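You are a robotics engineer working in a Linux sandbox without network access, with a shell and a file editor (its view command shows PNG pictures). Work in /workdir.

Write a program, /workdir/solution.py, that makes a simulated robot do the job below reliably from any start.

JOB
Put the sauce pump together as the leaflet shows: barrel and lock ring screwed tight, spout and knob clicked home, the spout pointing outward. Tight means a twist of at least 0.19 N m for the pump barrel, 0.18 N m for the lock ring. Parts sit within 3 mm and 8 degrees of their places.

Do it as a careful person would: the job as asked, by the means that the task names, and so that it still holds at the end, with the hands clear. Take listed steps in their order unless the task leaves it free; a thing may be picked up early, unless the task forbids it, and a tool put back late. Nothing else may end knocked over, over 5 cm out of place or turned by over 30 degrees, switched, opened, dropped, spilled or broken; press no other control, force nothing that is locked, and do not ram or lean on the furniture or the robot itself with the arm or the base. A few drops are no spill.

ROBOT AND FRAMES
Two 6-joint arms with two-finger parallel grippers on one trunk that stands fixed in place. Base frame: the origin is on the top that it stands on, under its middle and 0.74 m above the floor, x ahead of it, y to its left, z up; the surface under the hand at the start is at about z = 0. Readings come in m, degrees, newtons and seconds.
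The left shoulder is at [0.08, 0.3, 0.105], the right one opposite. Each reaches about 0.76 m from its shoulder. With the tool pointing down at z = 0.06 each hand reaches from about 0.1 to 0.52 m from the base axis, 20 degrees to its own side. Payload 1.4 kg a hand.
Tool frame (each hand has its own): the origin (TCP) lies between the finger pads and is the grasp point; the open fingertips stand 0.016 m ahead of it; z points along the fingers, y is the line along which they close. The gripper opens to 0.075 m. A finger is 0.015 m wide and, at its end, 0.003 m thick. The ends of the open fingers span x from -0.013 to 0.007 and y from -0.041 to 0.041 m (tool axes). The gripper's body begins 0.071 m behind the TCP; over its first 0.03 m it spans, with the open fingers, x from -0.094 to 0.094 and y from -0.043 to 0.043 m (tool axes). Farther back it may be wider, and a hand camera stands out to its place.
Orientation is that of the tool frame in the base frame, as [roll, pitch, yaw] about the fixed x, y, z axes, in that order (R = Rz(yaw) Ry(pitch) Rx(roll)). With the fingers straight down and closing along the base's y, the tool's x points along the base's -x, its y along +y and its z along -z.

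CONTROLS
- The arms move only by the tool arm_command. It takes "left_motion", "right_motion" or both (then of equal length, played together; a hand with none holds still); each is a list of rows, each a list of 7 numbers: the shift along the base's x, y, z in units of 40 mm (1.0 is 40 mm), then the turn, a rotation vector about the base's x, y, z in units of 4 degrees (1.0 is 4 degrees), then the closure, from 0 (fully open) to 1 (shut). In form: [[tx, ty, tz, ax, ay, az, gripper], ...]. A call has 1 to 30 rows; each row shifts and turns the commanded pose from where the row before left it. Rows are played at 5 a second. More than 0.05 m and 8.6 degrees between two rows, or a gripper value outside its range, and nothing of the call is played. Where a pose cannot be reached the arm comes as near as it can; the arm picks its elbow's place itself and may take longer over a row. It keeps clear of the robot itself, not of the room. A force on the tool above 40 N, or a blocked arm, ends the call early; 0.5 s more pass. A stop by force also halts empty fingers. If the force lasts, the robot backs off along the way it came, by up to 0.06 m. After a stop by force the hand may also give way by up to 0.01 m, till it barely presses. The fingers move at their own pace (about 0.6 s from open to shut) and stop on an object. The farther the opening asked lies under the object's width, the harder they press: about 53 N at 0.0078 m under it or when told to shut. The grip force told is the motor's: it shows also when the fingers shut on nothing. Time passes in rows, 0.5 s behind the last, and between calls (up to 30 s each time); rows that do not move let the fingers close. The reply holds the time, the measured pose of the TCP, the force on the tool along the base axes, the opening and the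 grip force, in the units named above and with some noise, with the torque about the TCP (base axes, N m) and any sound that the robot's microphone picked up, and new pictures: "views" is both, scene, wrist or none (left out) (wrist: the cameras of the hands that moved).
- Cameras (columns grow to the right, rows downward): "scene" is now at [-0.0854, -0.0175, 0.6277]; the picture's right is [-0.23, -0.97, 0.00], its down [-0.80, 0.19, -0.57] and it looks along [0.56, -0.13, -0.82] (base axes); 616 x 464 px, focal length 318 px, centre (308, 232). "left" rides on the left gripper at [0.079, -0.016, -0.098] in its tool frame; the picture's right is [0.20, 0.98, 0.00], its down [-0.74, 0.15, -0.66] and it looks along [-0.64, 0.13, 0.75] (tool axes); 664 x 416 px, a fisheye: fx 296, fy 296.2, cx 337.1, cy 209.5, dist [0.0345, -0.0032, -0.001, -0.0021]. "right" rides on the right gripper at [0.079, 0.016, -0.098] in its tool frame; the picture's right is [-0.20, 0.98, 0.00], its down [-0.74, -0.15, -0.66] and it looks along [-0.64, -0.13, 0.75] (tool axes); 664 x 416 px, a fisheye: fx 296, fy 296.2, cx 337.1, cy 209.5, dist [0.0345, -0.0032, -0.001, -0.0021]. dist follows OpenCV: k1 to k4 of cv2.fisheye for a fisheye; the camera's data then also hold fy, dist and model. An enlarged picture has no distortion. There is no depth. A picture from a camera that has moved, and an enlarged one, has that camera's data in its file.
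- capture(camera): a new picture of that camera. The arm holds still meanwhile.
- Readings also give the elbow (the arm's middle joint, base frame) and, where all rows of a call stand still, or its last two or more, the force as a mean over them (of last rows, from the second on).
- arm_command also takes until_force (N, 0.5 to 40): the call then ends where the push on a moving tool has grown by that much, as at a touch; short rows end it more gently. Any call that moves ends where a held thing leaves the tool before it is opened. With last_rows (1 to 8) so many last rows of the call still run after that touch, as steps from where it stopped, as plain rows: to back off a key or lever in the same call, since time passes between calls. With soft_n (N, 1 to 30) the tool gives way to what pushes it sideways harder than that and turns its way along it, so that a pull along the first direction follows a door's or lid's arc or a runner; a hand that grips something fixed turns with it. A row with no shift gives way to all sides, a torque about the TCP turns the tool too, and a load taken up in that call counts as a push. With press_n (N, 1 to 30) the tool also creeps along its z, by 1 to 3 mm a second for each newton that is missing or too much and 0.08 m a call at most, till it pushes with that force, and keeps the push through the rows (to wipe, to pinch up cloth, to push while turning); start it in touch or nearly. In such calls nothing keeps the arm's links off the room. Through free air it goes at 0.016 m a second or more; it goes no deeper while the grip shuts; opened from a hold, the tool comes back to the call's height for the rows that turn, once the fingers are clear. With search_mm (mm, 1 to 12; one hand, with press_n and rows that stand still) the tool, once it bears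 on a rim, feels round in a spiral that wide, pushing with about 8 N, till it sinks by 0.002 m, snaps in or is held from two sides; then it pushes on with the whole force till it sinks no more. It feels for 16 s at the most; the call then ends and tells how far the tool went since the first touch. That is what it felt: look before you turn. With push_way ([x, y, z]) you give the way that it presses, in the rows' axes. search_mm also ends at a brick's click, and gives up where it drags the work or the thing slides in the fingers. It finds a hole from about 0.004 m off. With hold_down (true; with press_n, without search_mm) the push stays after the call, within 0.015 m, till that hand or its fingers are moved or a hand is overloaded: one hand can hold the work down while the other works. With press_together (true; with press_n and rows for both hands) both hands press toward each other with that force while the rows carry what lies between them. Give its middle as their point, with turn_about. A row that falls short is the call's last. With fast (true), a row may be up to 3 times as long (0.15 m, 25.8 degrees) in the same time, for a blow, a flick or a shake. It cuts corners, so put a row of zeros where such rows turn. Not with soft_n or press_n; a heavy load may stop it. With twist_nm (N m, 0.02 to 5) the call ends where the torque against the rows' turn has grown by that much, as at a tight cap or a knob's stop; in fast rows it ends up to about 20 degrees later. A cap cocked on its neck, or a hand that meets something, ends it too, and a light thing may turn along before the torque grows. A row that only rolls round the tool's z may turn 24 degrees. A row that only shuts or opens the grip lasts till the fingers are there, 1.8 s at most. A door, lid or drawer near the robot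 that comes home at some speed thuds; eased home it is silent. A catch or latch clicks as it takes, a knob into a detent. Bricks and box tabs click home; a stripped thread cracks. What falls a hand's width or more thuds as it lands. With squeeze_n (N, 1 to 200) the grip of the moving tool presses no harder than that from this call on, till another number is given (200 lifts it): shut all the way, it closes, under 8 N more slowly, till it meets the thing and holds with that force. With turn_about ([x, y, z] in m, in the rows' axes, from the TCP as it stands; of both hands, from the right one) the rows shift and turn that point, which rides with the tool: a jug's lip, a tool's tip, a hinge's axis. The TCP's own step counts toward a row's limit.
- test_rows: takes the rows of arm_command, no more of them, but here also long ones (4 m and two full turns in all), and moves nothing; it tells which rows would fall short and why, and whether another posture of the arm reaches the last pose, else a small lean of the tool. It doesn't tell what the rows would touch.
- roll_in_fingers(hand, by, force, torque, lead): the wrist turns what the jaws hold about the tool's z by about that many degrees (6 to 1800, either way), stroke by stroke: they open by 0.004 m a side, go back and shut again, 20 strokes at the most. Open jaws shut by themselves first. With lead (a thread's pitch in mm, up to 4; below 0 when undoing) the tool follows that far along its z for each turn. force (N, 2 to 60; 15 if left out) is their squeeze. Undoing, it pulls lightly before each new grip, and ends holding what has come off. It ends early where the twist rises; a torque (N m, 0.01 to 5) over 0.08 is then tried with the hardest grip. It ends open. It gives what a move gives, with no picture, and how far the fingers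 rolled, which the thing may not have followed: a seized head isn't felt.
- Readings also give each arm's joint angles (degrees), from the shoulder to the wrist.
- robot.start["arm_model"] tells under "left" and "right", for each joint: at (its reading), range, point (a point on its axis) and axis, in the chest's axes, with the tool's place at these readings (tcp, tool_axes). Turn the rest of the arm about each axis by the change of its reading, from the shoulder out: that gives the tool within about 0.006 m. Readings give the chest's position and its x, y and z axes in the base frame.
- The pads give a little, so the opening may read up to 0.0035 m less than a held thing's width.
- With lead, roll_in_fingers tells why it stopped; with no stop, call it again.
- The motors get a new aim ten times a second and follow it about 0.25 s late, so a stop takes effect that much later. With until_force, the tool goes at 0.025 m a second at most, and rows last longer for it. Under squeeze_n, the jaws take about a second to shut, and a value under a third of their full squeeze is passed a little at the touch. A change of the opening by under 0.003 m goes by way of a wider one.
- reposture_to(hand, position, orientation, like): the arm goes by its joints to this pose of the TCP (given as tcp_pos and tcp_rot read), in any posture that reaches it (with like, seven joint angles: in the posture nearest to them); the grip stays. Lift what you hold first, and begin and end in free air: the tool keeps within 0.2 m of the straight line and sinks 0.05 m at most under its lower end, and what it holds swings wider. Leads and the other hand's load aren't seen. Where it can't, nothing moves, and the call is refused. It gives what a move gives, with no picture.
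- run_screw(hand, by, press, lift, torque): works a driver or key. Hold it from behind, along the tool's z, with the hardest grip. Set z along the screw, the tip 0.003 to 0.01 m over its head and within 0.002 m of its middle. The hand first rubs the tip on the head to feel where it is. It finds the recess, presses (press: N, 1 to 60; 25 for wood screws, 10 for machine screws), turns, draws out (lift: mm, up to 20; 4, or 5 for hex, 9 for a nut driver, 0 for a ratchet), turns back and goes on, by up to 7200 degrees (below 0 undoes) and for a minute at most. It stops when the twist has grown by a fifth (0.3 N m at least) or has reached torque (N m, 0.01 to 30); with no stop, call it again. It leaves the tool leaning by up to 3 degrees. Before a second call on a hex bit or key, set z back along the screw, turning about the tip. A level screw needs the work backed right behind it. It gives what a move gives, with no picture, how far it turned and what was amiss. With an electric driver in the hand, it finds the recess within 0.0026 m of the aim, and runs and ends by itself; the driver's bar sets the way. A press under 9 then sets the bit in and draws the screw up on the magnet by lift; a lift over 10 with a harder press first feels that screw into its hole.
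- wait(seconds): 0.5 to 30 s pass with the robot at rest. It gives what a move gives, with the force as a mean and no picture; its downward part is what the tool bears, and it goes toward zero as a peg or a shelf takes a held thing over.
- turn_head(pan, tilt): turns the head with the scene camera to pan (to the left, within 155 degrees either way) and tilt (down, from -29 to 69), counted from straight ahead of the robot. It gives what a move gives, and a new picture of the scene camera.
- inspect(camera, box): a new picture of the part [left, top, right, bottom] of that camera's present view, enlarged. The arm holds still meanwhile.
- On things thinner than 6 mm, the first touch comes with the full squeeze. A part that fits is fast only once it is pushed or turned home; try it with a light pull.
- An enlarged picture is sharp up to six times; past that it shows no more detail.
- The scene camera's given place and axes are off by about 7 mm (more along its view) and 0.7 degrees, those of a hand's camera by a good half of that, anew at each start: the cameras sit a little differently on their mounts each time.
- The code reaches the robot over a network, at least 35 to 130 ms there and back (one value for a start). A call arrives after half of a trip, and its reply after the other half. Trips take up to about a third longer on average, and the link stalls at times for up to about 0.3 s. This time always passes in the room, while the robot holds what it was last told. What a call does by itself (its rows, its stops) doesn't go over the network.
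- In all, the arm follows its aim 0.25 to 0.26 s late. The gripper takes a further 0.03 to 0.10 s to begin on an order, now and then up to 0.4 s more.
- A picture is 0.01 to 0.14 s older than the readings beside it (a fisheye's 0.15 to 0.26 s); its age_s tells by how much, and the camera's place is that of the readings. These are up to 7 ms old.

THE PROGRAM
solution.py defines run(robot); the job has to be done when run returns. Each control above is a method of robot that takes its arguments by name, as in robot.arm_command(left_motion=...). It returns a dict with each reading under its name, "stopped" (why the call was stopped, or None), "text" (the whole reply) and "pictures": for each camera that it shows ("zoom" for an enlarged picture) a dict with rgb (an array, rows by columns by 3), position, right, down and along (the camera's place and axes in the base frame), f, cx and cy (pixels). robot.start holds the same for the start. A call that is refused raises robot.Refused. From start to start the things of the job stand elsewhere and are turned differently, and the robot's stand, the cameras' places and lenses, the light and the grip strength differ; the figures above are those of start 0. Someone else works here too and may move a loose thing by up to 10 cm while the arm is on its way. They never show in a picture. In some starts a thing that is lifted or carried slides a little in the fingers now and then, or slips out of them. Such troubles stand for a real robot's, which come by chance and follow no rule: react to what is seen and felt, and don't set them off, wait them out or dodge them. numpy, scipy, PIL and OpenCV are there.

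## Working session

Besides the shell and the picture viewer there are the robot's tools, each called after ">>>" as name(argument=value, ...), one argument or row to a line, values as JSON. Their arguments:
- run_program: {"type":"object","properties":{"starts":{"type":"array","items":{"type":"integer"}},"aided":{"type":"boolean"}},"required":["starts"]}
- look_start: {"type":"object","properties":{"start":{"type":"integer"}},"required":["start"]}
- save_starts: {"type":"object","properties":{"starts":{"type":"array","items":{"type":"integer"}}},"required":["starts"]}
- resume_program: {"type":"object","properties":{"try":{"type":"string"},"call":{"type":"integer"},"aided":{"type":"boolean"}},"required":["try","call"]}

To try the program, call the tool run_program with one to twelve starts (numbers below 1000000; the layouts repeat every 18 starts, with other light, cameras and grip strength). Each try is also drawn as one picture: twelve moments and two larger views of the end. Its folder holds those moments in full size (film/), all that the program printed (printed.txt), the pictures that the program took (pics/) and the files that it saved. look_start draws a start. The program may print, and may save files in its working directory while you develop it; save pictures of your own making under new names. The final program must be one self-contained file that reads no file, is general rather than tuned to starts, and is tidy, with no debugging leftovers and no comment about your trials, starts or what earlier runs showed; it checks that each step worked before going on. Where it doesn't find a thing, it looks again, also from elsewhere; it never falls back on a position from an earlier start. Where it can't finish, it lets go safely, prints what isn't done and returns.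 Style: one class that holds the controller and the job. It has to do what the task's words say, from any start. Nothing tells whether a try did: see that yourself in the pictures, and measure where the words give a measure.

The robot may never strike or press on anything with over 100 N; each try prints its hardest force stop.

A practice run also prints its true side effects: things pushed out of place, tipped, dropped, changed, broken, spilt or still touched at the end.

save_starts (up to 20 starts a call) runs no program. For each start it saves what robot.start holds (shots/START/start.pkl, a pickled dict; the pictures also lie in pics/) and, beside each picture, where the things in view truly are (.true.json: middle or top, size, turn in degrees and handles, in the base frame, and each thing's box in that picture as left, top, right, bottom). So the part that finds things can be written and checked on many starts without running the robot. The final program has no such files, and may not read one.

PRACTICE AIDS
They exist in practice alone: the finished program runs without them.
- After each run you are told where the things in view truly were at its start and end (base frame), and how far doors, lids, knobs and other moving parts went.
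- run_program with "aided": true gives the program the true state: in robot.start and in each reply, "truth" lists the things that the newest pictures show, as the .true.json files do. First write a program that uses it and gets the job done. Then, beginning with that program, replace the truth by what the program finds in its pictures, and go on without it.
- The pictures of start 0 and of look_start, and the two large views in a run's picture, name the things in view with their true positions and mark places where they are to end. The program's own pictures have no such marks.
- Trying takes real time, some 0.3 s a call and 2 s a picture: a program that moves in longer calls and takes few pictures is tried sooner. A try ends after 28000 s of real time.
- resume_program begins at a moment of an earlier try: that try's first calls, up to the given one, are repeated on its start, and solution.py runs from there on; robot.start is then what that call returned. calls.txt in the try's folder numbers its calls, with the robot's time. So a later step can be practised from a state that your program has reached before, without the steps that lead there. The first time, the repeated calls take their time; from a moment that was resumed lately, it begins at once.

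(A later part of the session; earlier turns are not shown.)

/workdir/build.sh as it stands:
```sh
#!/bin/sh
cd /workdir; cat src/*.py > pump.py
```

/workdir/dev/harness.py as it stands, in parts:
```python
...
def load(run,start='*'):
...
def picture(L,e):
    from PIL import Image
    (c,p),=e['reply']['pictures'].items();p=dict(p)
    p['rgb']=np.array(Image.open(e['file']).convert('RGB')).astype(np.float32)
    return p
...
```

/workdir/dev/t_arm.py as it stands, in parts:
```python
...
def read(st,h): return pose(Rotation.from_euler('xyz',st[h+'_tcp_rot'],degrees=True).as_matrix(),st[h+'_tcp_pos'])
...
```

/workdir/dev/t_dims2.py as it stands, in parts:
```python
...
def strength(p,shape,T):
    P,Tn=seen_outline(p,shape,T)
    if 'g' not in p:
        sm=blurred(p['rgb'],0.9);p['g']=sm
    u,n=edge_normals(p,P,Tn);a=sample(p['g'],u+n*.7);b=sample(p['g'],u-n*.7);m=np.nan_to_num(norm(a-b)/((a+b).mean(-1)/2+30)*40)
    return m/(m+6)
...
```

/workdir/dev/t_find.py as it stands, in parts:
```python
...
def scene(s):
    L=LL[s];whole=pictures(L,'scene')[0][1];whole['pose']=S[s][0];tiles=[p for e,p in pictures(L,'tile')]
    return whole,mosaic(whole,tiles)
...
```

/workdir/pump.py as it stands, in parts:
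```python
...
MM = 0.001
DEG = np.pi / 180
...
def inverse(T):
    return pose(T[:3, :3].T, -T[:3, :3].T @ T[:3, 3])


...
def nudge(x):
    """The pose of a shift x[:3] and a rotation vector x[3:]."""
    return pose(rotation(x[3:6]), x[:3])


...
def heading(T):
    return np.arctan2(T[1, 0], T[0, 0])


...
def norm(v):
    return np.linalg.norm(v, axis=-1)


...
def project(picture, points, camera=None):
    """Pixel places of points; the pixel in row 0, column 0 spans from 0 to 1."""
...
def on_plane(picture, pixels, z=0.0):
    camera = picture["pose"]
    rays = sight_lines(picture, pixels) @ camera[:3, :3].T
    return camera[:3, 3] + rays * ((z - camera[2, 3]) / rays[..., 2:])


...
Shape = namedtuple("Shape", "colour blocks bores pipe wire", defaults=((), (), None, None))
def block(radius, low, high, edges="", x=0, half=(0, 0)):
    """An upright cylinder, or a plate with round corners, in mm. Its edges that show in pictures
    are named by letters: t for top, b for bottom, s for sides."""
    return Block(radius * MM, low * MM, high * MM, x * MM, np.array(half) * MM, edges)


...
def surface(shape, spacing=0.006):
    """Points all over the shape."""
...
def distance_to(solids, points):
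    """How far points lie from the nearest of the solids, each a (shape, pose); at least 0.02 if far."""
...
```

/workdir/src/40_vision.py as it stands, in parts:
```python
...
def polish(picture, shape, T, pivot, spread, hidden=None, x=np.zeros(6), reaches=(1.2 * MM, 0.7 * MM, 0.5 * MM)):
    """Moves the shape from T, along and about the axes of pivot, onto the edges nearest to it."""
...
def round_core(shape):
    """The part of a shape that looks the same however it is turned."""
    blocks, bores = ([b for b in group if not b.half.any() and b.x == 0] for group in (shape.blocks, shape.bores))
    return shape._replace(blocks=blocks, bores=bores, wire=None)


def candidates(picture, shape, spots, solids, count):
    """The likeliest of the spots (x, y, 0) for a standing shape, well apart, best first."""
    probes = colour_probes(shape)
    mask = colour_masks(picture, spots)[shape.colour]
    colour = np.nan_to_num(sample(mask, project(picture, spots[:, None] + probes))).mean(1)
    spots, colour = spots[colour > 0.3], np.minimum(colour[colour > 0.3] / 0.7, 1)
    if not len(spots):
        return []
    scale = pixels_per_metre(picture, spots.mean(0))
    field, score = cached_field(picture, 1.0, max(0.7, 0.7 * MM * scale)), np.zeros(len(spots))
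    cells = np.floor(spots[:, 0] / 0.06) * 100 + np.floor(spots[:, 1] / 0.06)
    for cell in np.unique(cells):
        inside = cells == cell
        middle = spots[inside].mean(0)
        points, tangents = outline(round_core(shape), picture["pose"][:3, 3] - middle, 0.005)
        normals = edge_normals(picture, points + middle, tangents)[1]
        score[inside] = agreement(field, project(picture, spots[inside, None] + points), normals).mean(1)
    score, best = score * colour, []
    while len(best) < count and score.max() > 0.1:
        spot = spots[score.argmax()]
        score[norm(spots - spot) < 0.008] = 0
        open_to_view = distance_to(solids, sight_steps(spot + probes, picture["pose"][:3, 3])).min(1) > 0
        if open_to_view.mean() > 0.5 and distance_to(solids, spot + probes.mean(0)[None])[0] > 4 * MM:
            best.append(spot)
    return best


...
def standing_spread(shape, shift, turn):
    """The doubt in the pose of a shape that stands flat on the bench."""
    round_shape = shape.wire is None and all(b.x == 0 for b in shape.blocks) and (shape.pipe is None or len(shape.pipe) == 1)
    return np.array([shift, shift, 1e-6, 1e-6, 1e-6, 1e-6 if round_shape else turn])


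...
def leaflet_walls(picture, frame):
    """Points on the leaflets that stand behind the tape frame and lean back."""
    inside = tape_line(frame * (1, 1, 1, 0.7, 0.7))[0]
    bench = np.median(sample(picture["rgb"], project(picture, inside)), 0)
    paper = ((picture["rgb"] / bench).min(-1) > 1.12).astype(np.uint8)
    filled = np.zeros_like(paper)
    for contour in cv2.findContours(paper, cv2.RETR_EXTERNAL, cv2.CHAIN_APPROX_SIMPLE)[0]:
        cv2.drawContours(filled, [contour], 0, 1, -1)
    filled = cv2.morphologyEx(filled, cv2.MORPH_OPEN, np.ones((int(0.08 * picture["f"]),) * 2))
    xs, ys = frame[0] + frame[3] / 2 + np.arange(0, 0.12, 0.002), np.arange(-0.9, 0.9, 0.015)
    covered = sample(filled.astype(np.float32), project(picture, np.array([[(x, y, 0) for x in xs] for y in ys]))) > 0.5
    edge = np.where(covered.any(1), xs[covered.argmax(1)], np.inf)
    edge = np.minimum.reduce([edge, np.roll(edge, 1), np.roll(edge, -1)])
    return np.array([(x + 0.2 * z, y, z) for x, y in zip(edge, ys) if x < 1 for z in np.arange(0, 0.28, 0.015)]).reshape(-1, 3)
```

View /workdir/tmp/a.png

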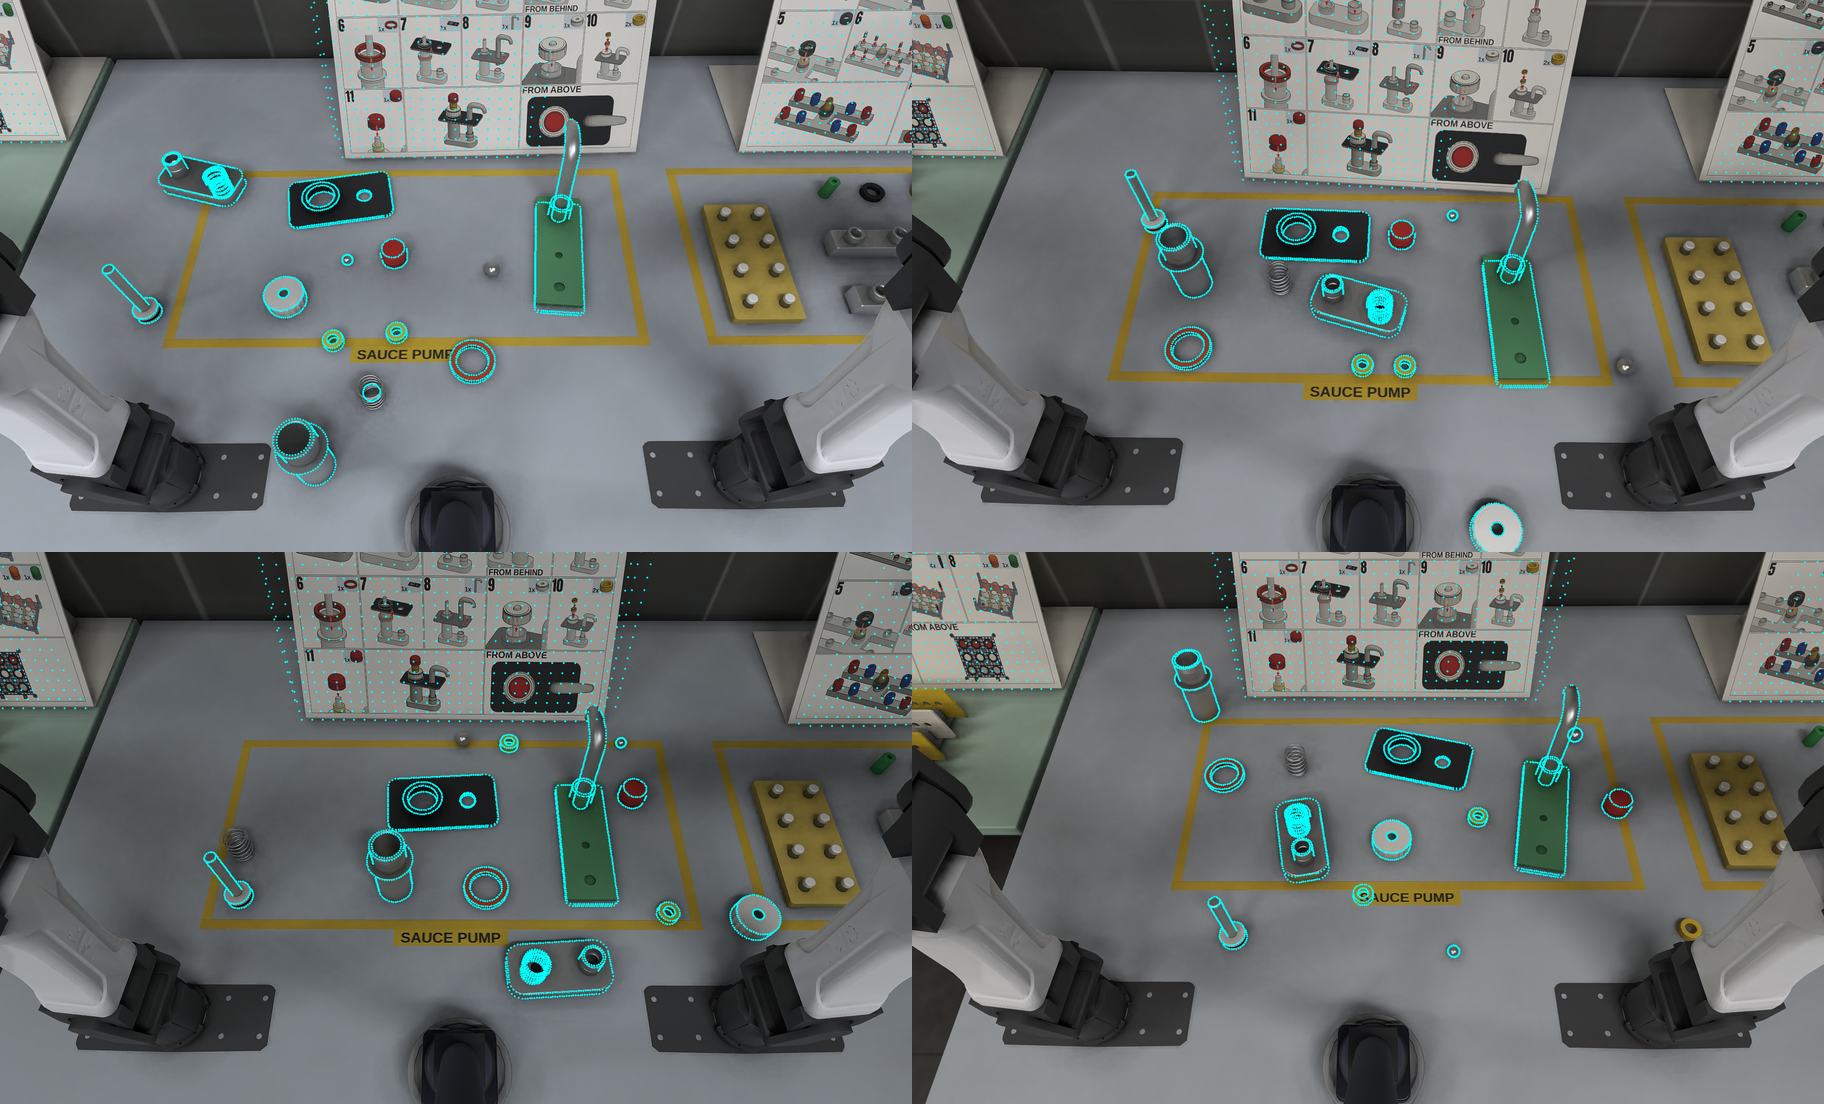

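```bash
cd /workdir && python3 - <<'E'
s=open('src/40_vision.py').read()
s=s.replace("    score, best = score * colour, []\n","    score, best, body = score * colour, [], surface(round_core(shape), 0.012)\n")
s=s.replace("distance_to(solids, spot + probes.mean(0)[None])[0] > 4 * MM","distance_to(solids, spot + body).min() > -3 * MM")
s=s.replace("""    paper = ((picture["rgb"] / bench).min(-1) > 1.12).astype(np.uint8)
""","""    paper = ((picture["rgb"] / bench).min(-1) > 1.12).astype(np.uint8)
    paper = cv2.morphologyEx(paper, cv2.MORPH_CLOSE, np.ones((int(0.02 * picture["f"]) * 2 + 1,) * 2))
""").replace("np.ones((int(0.08 * picture[\"f\"]),) * 2)","np.ones((int(0.04 * picture[\"f\"]) * 2 + 1,) * 2)")
s+='''

def bench_spots(frame):
    """Places on the bench where a part may stand: not in the next kit's frame, which is to the right."""
    spots = np.array(list(product(np.arange(-0.05, frame[0] + 0.2, 0.002), np.arange(-0.6, 0.6, 0.002), [0.0])))
    return spots[(spots[:, 1] > frame[1] - 0.38) | (spots[:, 0] < frame[0] - 0.125)]
'''
open('src/40_vision.py','w').write(s)
E
./build.sh; python3 - <<'E'
import sys;sys.path[:0]=['/workdir','/workdir/dev']
from t_find import *
from t_dims2 import strength
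D=[]
for s in (1,2,3,4,7,8,9,10):
    w,p=scene(s);W,walls,fr=pickle.load(open(f'tmp/world{s}.pkl','rb'));D.append((p,W['stand']))
    g=w['rgb'].mean(-1);m=(g>np.median(g[150:250,250:350])*1.12).astype(np.uint8);c=[c for c in cv2.findContours(m,0,2)[0] if cv2.pointPolygonTest(cv2.convexHull(c),tuple(project(w,[fr[0]+.25,fr[1],.1])),0)>0][0][:,0]+.5
    a,b=c[np.argmin(c[:,0]*.5+c[:,1])],c[np.argmin(-c[:,0]*.5+c[:,1])];A,B=on_plane(w,np.array([a,b]),.265);print(s,A,B,norm(A-B),'foot x',walls[walls[:,2]==0][np.argmin(abs(walls[walls[:,2]==0][:,1]-fr[1])),0],(heading(W['spout'])-heading(W['stand']))/DEG,(inverse(W['stand'])@W['spout'])[:3,2:].T)
f=lambda r=14.1,h=32.8,ri=10.6,H=5.8,R=4,x1=23,x0=-147,hy=30:Shape('green',[block(r,H,h,'ts'),block(R,0,H,'tb',(x1+x0)/2,((x1-x0)/2-R,hy-R))],[block(ri,6,h,'t')])
import inspect;par={k:v.default for k,v in inspect.signature(f).parameters.items()}
for st in (3,1.5,1,.5):
    for k in par:
        c=par[k]+np.linspace(-1,1,7)*st*(1 if k[0]=='x' or k=='R' else .4)
        sc=[np.mean(np.concatenate([strength(p,f(**{**par,k:v}),T) for p,T in D])) for v in c];par[k]=round(float(c[np.argmax(sc)]),2)
    D=[(p,T@nudge(polish(p,f(**par),T,T,standing_spread(f(**par),2e-3,.03)))) for p,T in D];print(par,max(sc))
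E
```

```text
1 [0.671 0.365 0.265] [ 0.647 -0.05   0.265] 0.41594473181354175 foot x 0.5157950585973142 -0.3781146689106225 [[ 0.038  0.006  0.999]
 [-0.005 -0.     0.004]]
2 [0.663 0.169 0.265] [ 0.664 -0.248  0.265] 0.4168388129100214 foot x 0.5218327860278638 -0.5630904546292428 [[ 0.034  0.005  0.999]
 [-0.004  0.     0.004]]
3 [0.655 0.161 0.265] [ 0.667 -0.256  0.265] 0.4164506976152833 foot x 0.51562708430762 -0.17630959785513997 [[ 0.037  0.002  0.999]
 [ 0.001 -0.     0.004]]
4 [0.611 0.166 0.265] [ 0.586 -0.25   0.265] 0.41612125400746725 foot x 0.4538670280644672 -0.29967013771129974 [[ 0.035  0.004  0.999]
 [-0.001  0.     0.004]]
7 [0.665 0.131 0.265] [ 0.661 -0.286  0.265] 0.416891501635799 foot x 0.5197434188683814 0.16104144224925535 [[ 0.034  0.002  0.999]
 [-0.003  0.     0.004]]
8 [0.658 0.18  0.265] [ 0.672 -0.235  0.265] 0.41556988173160436 foot x 0.5179435649488697 -0.7493971369596103 [[ 0.034  0.006  0.999]
 [-0.004  0.     0.004]]
9 [0.615 0.103 0.265] [ 0.61  -0.315  0.265] 0.41798720054948585 foot x 0.4718181322575748 -0.7371632170814051 [[ 0.035  0.007  0.999]
 [-0.004  0.     0.004]]
10 [0.627 0.214 0.265] [ 0.623 -0.203  0.265] 0.4174115954901556 foot x 0.47576407951777056 -0.28285675767326107 [[ 0.035  0.002  0.999]
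 [-0.004  0.     0.004]]
{'r': 12.9, 'h': 31.6, 'ri': 10.6, 'H': 5.8, 'R': 7.0, 'x1': 21.0, 'x0': -144.0, 'hy': 30.0} 0.44615266
{'r': 12.7, 'h': 31.0, 'ri': 10.6, 'H': 5.6, 'R': 7.0, 'x1': 21.5, 'x0': -144.0, 'hy': 30.0} 0.45275941
{'r': 12.57, 'h': 30.6, 'ri': 10.47, 'H': 5.47, 'R': 7.0, 'x1': 21.5, 'x0': -144.0, 'hy': 30.0} 0.45618287
{'r': 12.64, 'h': 30.4, 'ri': 10.47, 'H': 5.47, 'R': 7.0, 'x1': 21.33, 'x0': -144.17, 'hy': 30.07} 0.4564404
```

```bash
cd /workdir && ls -la . src dev && cat build.sh && cat solution.py
```

```text
.:
total 96
drwxr-xr-x  9 agent agent  4096 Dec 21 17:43 .
drwxr-xr-x 22 root  root   4096 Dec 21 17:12 ..
-rwxr-xr-x  1 agent agent    46 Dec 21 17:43 build.sh
drwxr-xr-x  3 agent agent  4096 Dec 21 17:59 dev
drwxr-xr-x  2 agent agent  4096 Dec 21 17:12 pics
-rw-r--r--  1 agent agent 41191 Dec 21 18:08 pump.py
drwxr-xr-x 19 agent agent  4096 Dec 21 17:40 runs
drwxr-xr-x 20 agent agent  4096 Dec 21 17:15 shots
-rw-r--r--  1 agent agent  2334 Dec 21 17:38 solution.py
drwxr-xr-x  2 agent agent  4096 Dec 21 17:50 src
drwxr-xr-x  3 agent agent  4096 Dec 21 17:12 start0
drwxr-xr-x  2 agent agent  4096 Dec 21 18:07 tmp
-rw-r--r--  1 agent agent  1098 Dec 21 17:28 tools.py

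dev:
total 72
drwxr-xr-x 3 agent agent 4096 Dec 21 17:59 .
drwxr-xr-x 9 agent agent 4096 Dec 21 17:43 ..
drwxr-xr-x 2 agent agent 4096 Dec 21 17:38 __pycache__
-rw-r--r-- 1 agent agent 4717 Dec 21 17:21 base.py
-rw-r--r-- 1 agent agent 1802 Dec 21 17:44 harness.py
-rw-r--r-- 1 agent agent 1226 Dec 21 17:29 study1.py
-rw-r--r-- 1 agent agent 4864 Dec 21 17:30 study2.py
-rw-r--r-- 1 agent agent 2314 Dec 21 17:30 study3.py
-rw-r--r-- 1 agent agent 2908 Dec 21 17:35 study4.py
-rw-r--r-- 1 agent agent 1086 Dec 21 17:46 t_arm.py
-rw-r--r-- 1 agent agent 1680 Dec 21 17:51 t_dims.py
-rw-r--r-- 1 agent agent 2807 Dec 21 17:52 t_dims2.py
-rw-r--r-- 1 agent agent 1989 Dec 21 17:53 t_dims3.py
-rw-r--r-- 1 agent agent 1916 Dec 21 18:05 t_find.py
-rw-r--r-- 1 agent agent 2754 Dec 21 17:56 t_finger.py
-rw-r--r-- 1 agent agent  759 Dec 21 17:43 t_scene.py

src:
total 60
drwxr-xr-x 2 agent agent  4096 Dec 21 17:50 .
drwxr-xr-x 9 agent agent  4096 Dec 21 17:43 ..
-rw-r--r-- 1 agent agent  7330 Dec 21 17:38 10_geometry.py
-rw-r--r-- 1 agent agent 10098 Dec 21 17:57 20_calibration.py
-rw-r--r-- 1 agent agent  8222 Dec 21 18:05 30_shapes.py
-rw-r--r-- 1 agent agent  2059 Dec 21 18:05 35_parts.py
-rw-r--r-- 1 agent agent 13482 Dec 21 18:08 40_vision.py
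#!/bin/sh
cd /workdir; cat src/*.py > pump.py
import sys; sys.path.insert(0,'/workdir/dev')
from base import *
from harness import Logged
def run(robot):
    robot=Logged(robot);b=Base(robot)
    park={h:fk(h,np.radians([SIDE[h]*85,-10,85,80,0,0])) for h in SIDE}
    for h in SIDE:
        T=b.T(h); b.go(h,pose(tool(0,20),T[:3,3]+[-0.03,0,0.09])); b.joints(h,park[h])
    robot.tag='scene';r=b.call('turn_head',pan=0,tilt=60);p=r['pictures']['scene']
    robot.tag='tile'
    w,hh=616*p['f']/1200,464*p['f']/1200
    for v in (-0.37,-0.05,0.27,0.52):
        for u in (-0.69,-0.23,0.23,0.69):
            if v>0.3 and abs(u)>0.5 or v<-0.3 and abs(u)>0.6 and 0: continue
            c=np.array([308+u*p['f'],232+v*p['f']])
            b.zoom('scene',[c[0]-w/2,c[1]-hh/2,c[0]+w/2,c[1]+hh/2])
    for t in r['truth']:
        if t['name'] in('jet strainer','strainer block') or 'leaflet' in t['name'] or 'divider' in t['name']: continue
        c=np.array(t['centre']);s=np.array(t['size']);a=max(s[:2])/2+0.02
        uv=proj(p,[c+[i*a,j*a,k*(s[2]/2+0.005)] for i in(-1,1) for j in(-1,1) for k in(-1,1)]);m=uv.mean(0)
        half=np.maximum(np.ptp(uv,axis=0)/2,[616/12,464/12]);robot.tag='S '+t['name']
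        b.zoom('scene',np.clip([*(m-half),*(m+half)],0,[616,464,616,464]))
    for h in ('right','left'):
        s=SIDE[h]
        b.joints(h,pose(tool(0,20),[0.3,0.3*s,0.22]))
        for r_,az,roll,tl,z in [(.2,10,0,15,.17),(.2,25,60,0,.165),(.3,25,70,15,.18),(.33,20,100,25,.22),(.2,50,-50,5,.17),(.32,50,0,15,.18),(.4,45,60,25,.19),(.33,70,-60,10,.17),(.36,65,-95,25,.2),(.27,65,0,30,.24),(.13,45,-20,10,.165),(.17,0,35,25,.2)]:
            az*=-s;roll*=-s
            T=pose(rz(np.radians(az))@ry(-np.radians(tl))@tool(roll),[0.06+r_*np.cos(np.radians(az)),0.3*s+r_*np.sin(np.radians(az)),z])
            if margin(h,T)<1: print('skip',r_,az,margin(h,T));continue
            b.joints(h,T);b.call('arm_command',**{h+'_motion':[[0]*7]})
            robot.tag='cal '+h;p=b.cap(h)
        for w in (0.075,0.03):
            b.grip(h,w);b.call('arm_command',**{h+'_motion':[[0]*6+[b.g[h]]]});T=b.T(h)
            robot.tag='tips '+h;uv=proj(p,[(T@[0,k*w/2,0.005,1])[:3] for k in(-1,1)]);m=uv.mean(0)
            b.zoom(h,[m[0]-110,m[1]-80,m[0]+110,m[1]+140])
        b.grip(h,0.075)
        b.joints(h,pose(tool(0,20),[0.3,0.3*s,0.22]));b.joints(h,park[h])
    robot.save()
```

```bash
cd /workdir && cat src/00* src/10_geometry.py
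```

```text
"""Puts the sauce pump together.

The program first calibrates the scene camera and both arms on the tape frame of the bench. It
finds the parts by fitting their known shapes to the edges in enlarged pictures, and it measures
every part again in the hand before it fits it. Lengths are in m, angles in radians unless named.
"""
from collections import namedtuple
from itertools import product

import cv2
import numpy as np
from scipy.optimize import least_squares
from scipy.spatial.transform import Rotation

MM = 0.001
DEG = np.pi / 180
UP = np.array([0.0, 0.0, 1.0])


# ---------------------------------------------------------------- poses

def rot_x(a):
    return np.array([[1, 0, 0], [0, np.cos(a), -np.sin(a)], [0, np.sin(a), np.cos(a)]])


def rot_y(a):
    return np.array([[np.cos(a), 0, np.sin(a)], [0, 1, 0], [-np.sin(a), 0, np.cos(a)]])


def rot_z(a):
    return np.array([[np.cos(a), -np.sin(a), 0], [np.sin(a), np.cos(a), 0], [0, 0, 1]])


def rotation(vector):
    return Rotation.from_rotvec(vector).as_matrix()


def rotation_vector(R):
    return Rotation.from_matrix(R).as_rotvec()


def pose(R=np.eye(3), p=(0, 0, 0)):
    T = np.eye(4)
    T[:3, :3], T[:3, 3] = R, p
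    return T


def inverse(T):
    return pose(T[:3, :3].T, -T[:3, :3].T @ T[:3, 3])


def apply(T, points):
    return np.asarray(points) @ T[:3, :3].T + T[:3, 3]


def nudge(x):
    """The pose of a shift x[:3] and a rotation vector x[3:]."""
    return pose(rotation(x[3:6]), x[:3])


def shifted(T, shift):
    return pose(T[:3, :3], T[:3, 3] + shift)


def standing(x, y, z=0.0, yaw=0.0):
    return pose(rot_z(yaw), (x, y, z))


def heading(T):
    return np.arctan2(T[1, 0], T[0, 0])


def lean(T):
    return np.arccos(np.clip(T[2, 2], -1, 1))


def wrapped(angle):
    return (angle + np.pi) % (2 * np.pi) - np.pi


def norm(v):
    return np.linalg.norm(v, axis=-1)


def unit(v):
    return v / (norm(v)[..., None] + 1e-12)


def tool_axes(yaw, tilt=0.0):
    """Fingers down, the camera looking toward yaw, the fingers leaning that way by tilt."""
    return rot_z(yaw) @ rot_y(-tilt) @ np.diag([-1.0, 1.0, -1.0])


# ---------------------------------------------------------------- arms

SIDE = {"left": 1, "right": -1}
UPPER_ARM, FOREARM, WRIST_LINK = 0.264, np.array([-0.06, 0.0, 0.245]), 0.074
WRIST = np.array([-0.044, 0.0, -0.1663])
JOINT_LOW = np.array([-140, -85, 22, -88, -88, -118]) * DEG
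JOINT_HIGH = np.array([140, 115, 165, 88, 88, 118]) * DEG
FULL_OPENING = 0.075


def shoulder(hand):
    return np.array([0.06, 0.3 * SIDE[hand], 0.105])


def link_frames(hand, q):
    """The frames of the six joints and of the tool."""
    steps = ((rot_z(q[0]), shoulder(hand)), (rot_y(q[1]), (0.02, 0, 0)), (rot_y(q[2]), (0, 0, UPPER_ARM)),
             (rot_y(q[3]), FOREARM), (rot_x(q[4]), (0, 0, WRIST_LINK)), (rot_z(q[5]), (0, 0, 0)),
             (np.eye(3), -WRIST))
    frames = [np.eye(4)]
    for R, p in steps:
        frames.append(frames[-1] @ pose(R, p))
    return frames[1:]


def joint_angles(hand, T):
    """The elbow-up joint angles for a tool pose; a pose out of range gives a stretched arm."""
    wrist = apply(T, WRIST) - shoulder(hand)
    swing = np.arctan2(wrist[1], wrist[0])
    R = rot_z(-swing) @ T[:3, :3]
    bend = -np.arcsin(np.clip(R[1, 2], -1, 1))
    pitch = np.arctan2(R[0, 2], R[2, 2]) % (2 * np.pi)
    roll = heading(rot_x(-bend) @ rot_y(-pitch) @ R)
    out = np.hypot(wrist[0], wrist[1]) - 0.02 - WRIST_LINK * np.sin(pitch)
    up = wrist[2] - WRIST_LINK * np.cos(pitch)
    fore = norm(FOREARM)
    fold = np.arccos(np.clip((out ** 2 + up ** 2 - UPPER_ARM ** 2 - fore ** 2) / (2 * UPPER_ARM * fore), -1, 1))
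    lift = np.arctan2(out, up) - np.arctan2(fore * np.sin(fold), UPPER_ARM + fore * np.cos(fold))
    elbow = fold + np.arctan2(-FOREARM[0], FOREARM[2])
    return np.array([swing, lift, elbow, pitch - lift - elbow, bend, roll])


def gravity_load(hand, q):
    """Roughly the torque of the arm's own weight on each joint."""
    frames = link_frames(hand, q)
    at = [F[:3, 3] for F in frames]
    masses = ((1, (at[1] + at[2]) / 2, 1.2), (2, (at[2] + at[3]) / 2, 1.0), (3, at[4], 0.45),
              (5, apply(frames[5], (0.01, 0, 0.07)), 1.0))
    load = np.zeros(6)
    for joint, axis in enumerate((2, 1, 1, 1, 0, 2)):
        arm = sum(mass * (centre - at[joint]) for link, centre, mass in masses if link >= joint)
        load[joint] = 9.8 * (arm[0] * frames[joint][1, axis] - arm[1] * frames[joint][0, axis])
    return load


def nominal_mount(hand):
    """The hand camera's pose in the tool frame, as drawn."""
    s = SIDE[hand]
    axes = np.array([[0.203 * s, 0.979, 0.0], [-0.737, 0.153 * s, -0.658], [-0.644, 0.133 * s, 0.753]]).T
    return pose(Rotation.from_matrix(axes).as_matrix(), (0.0787, -0.0163 * s, -0.0976))


# ---------------------------------------------------------------- pictures

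def project(picture, points, camera=None):
    """Pixel places of points; the pixel in row 0, column 0 spans from 0 to 1."""
    camera = picture["pose"] if camera is None else camera
    c = (np.asarray(points) - camera[:3, 3]) @ camera[:3, :3]
    if "dist" in picture:
        off = np.hypot(c[..., 0], c[..., 1]) + 1e-12
        angle = np.arctan2(off, c[..., 2])
        scale = angle * np.polyval([*picture["dist"][::-1], 1], angle ** 2) / off
    else:
        scale = 1 / np.maximum(c[..., 2], 1e-6)
    focal = (picture["f"], picture.get("fy", picture["f"]))
    return c[..., :2] * scale[..., None] * focal + (picture["cx"], picture["cy"])


def sight_lines(picture, pixels):
    """Unit rays through pixels, in the camera's frame."""
    xy = (np.asarray(pixels, float) - (picture["cx"], picture["cy"])) / (picture["f"], picture.get("fy", picture["f"]))
    if "dist" not in picture:
        return unit(np.concatenate([xy, np.ones_like(xy[..., :1])], -1))
    off = angle = norm(xy)[..., None] + 1e-12
    for _ in range(8):
        angle = off / np.polyval([*picture["dist"][::-1], 1], angle ** 2)
    return np.concatenate([xy / off * np.sin(angle), np.cos(angle)], -1)


def on_plane(picture, pixels, z=0.0):
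    camera = picture["pose"]
    rays = sight_lines(picture, pixels) @ camera[:3, :3].T
    return camera[:3, 3] + rays * ((z - camera[2, 3]) / rays[..., 2:])


def sample(image, pixels):
    """A float image's values at pixel places of any shape; NaN outside it."""
    flat = np.clip(pixels.reshape(-1, 2) - 0.5, -10, 5000).astype(np.float32)
    block = np.vstack([flat, np.zeros((1000 - len(flat) % 1000, 2), np.float32)]).reshape(-1, 1000, 2)
    values = cv2.remap(image, block, None, cv2.INTER_LINEAR, borderValue=(np.nan,) * 4)
    return values.reshape(-1, *image.shape[2:])[:len(flat)].reshape(pixels.shape[:-1] + image.shape[2:])


def blurred(image, sigma):
    return cv2.GaussianBlur(image, (0, 0), sigma)


def yellowness(rgb):
    return (np.minimum(rgb[..., 0], 1.25 * rgb[..., 1]) - rgb[..., 2]) / (rgb.mean(-1) + 15)


def off_line(camera, points, tangents, rays):
    """The angle by which each ray of the camera misses its line."""
    across = unit(np.cross(points - camera[:3, 3], tangents))
    return (across * (rays @ camera[:3, :3].T)).sum(-1)


def robust_fit(residuals, start, scale=0.4):
    return least_squares(residuals, start, loss="soft_l1", f_scale=scale, x_scale=1e-3, max_nfev=25, ftol=1e-5)cat: 'src/00*': No such file or directory
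```

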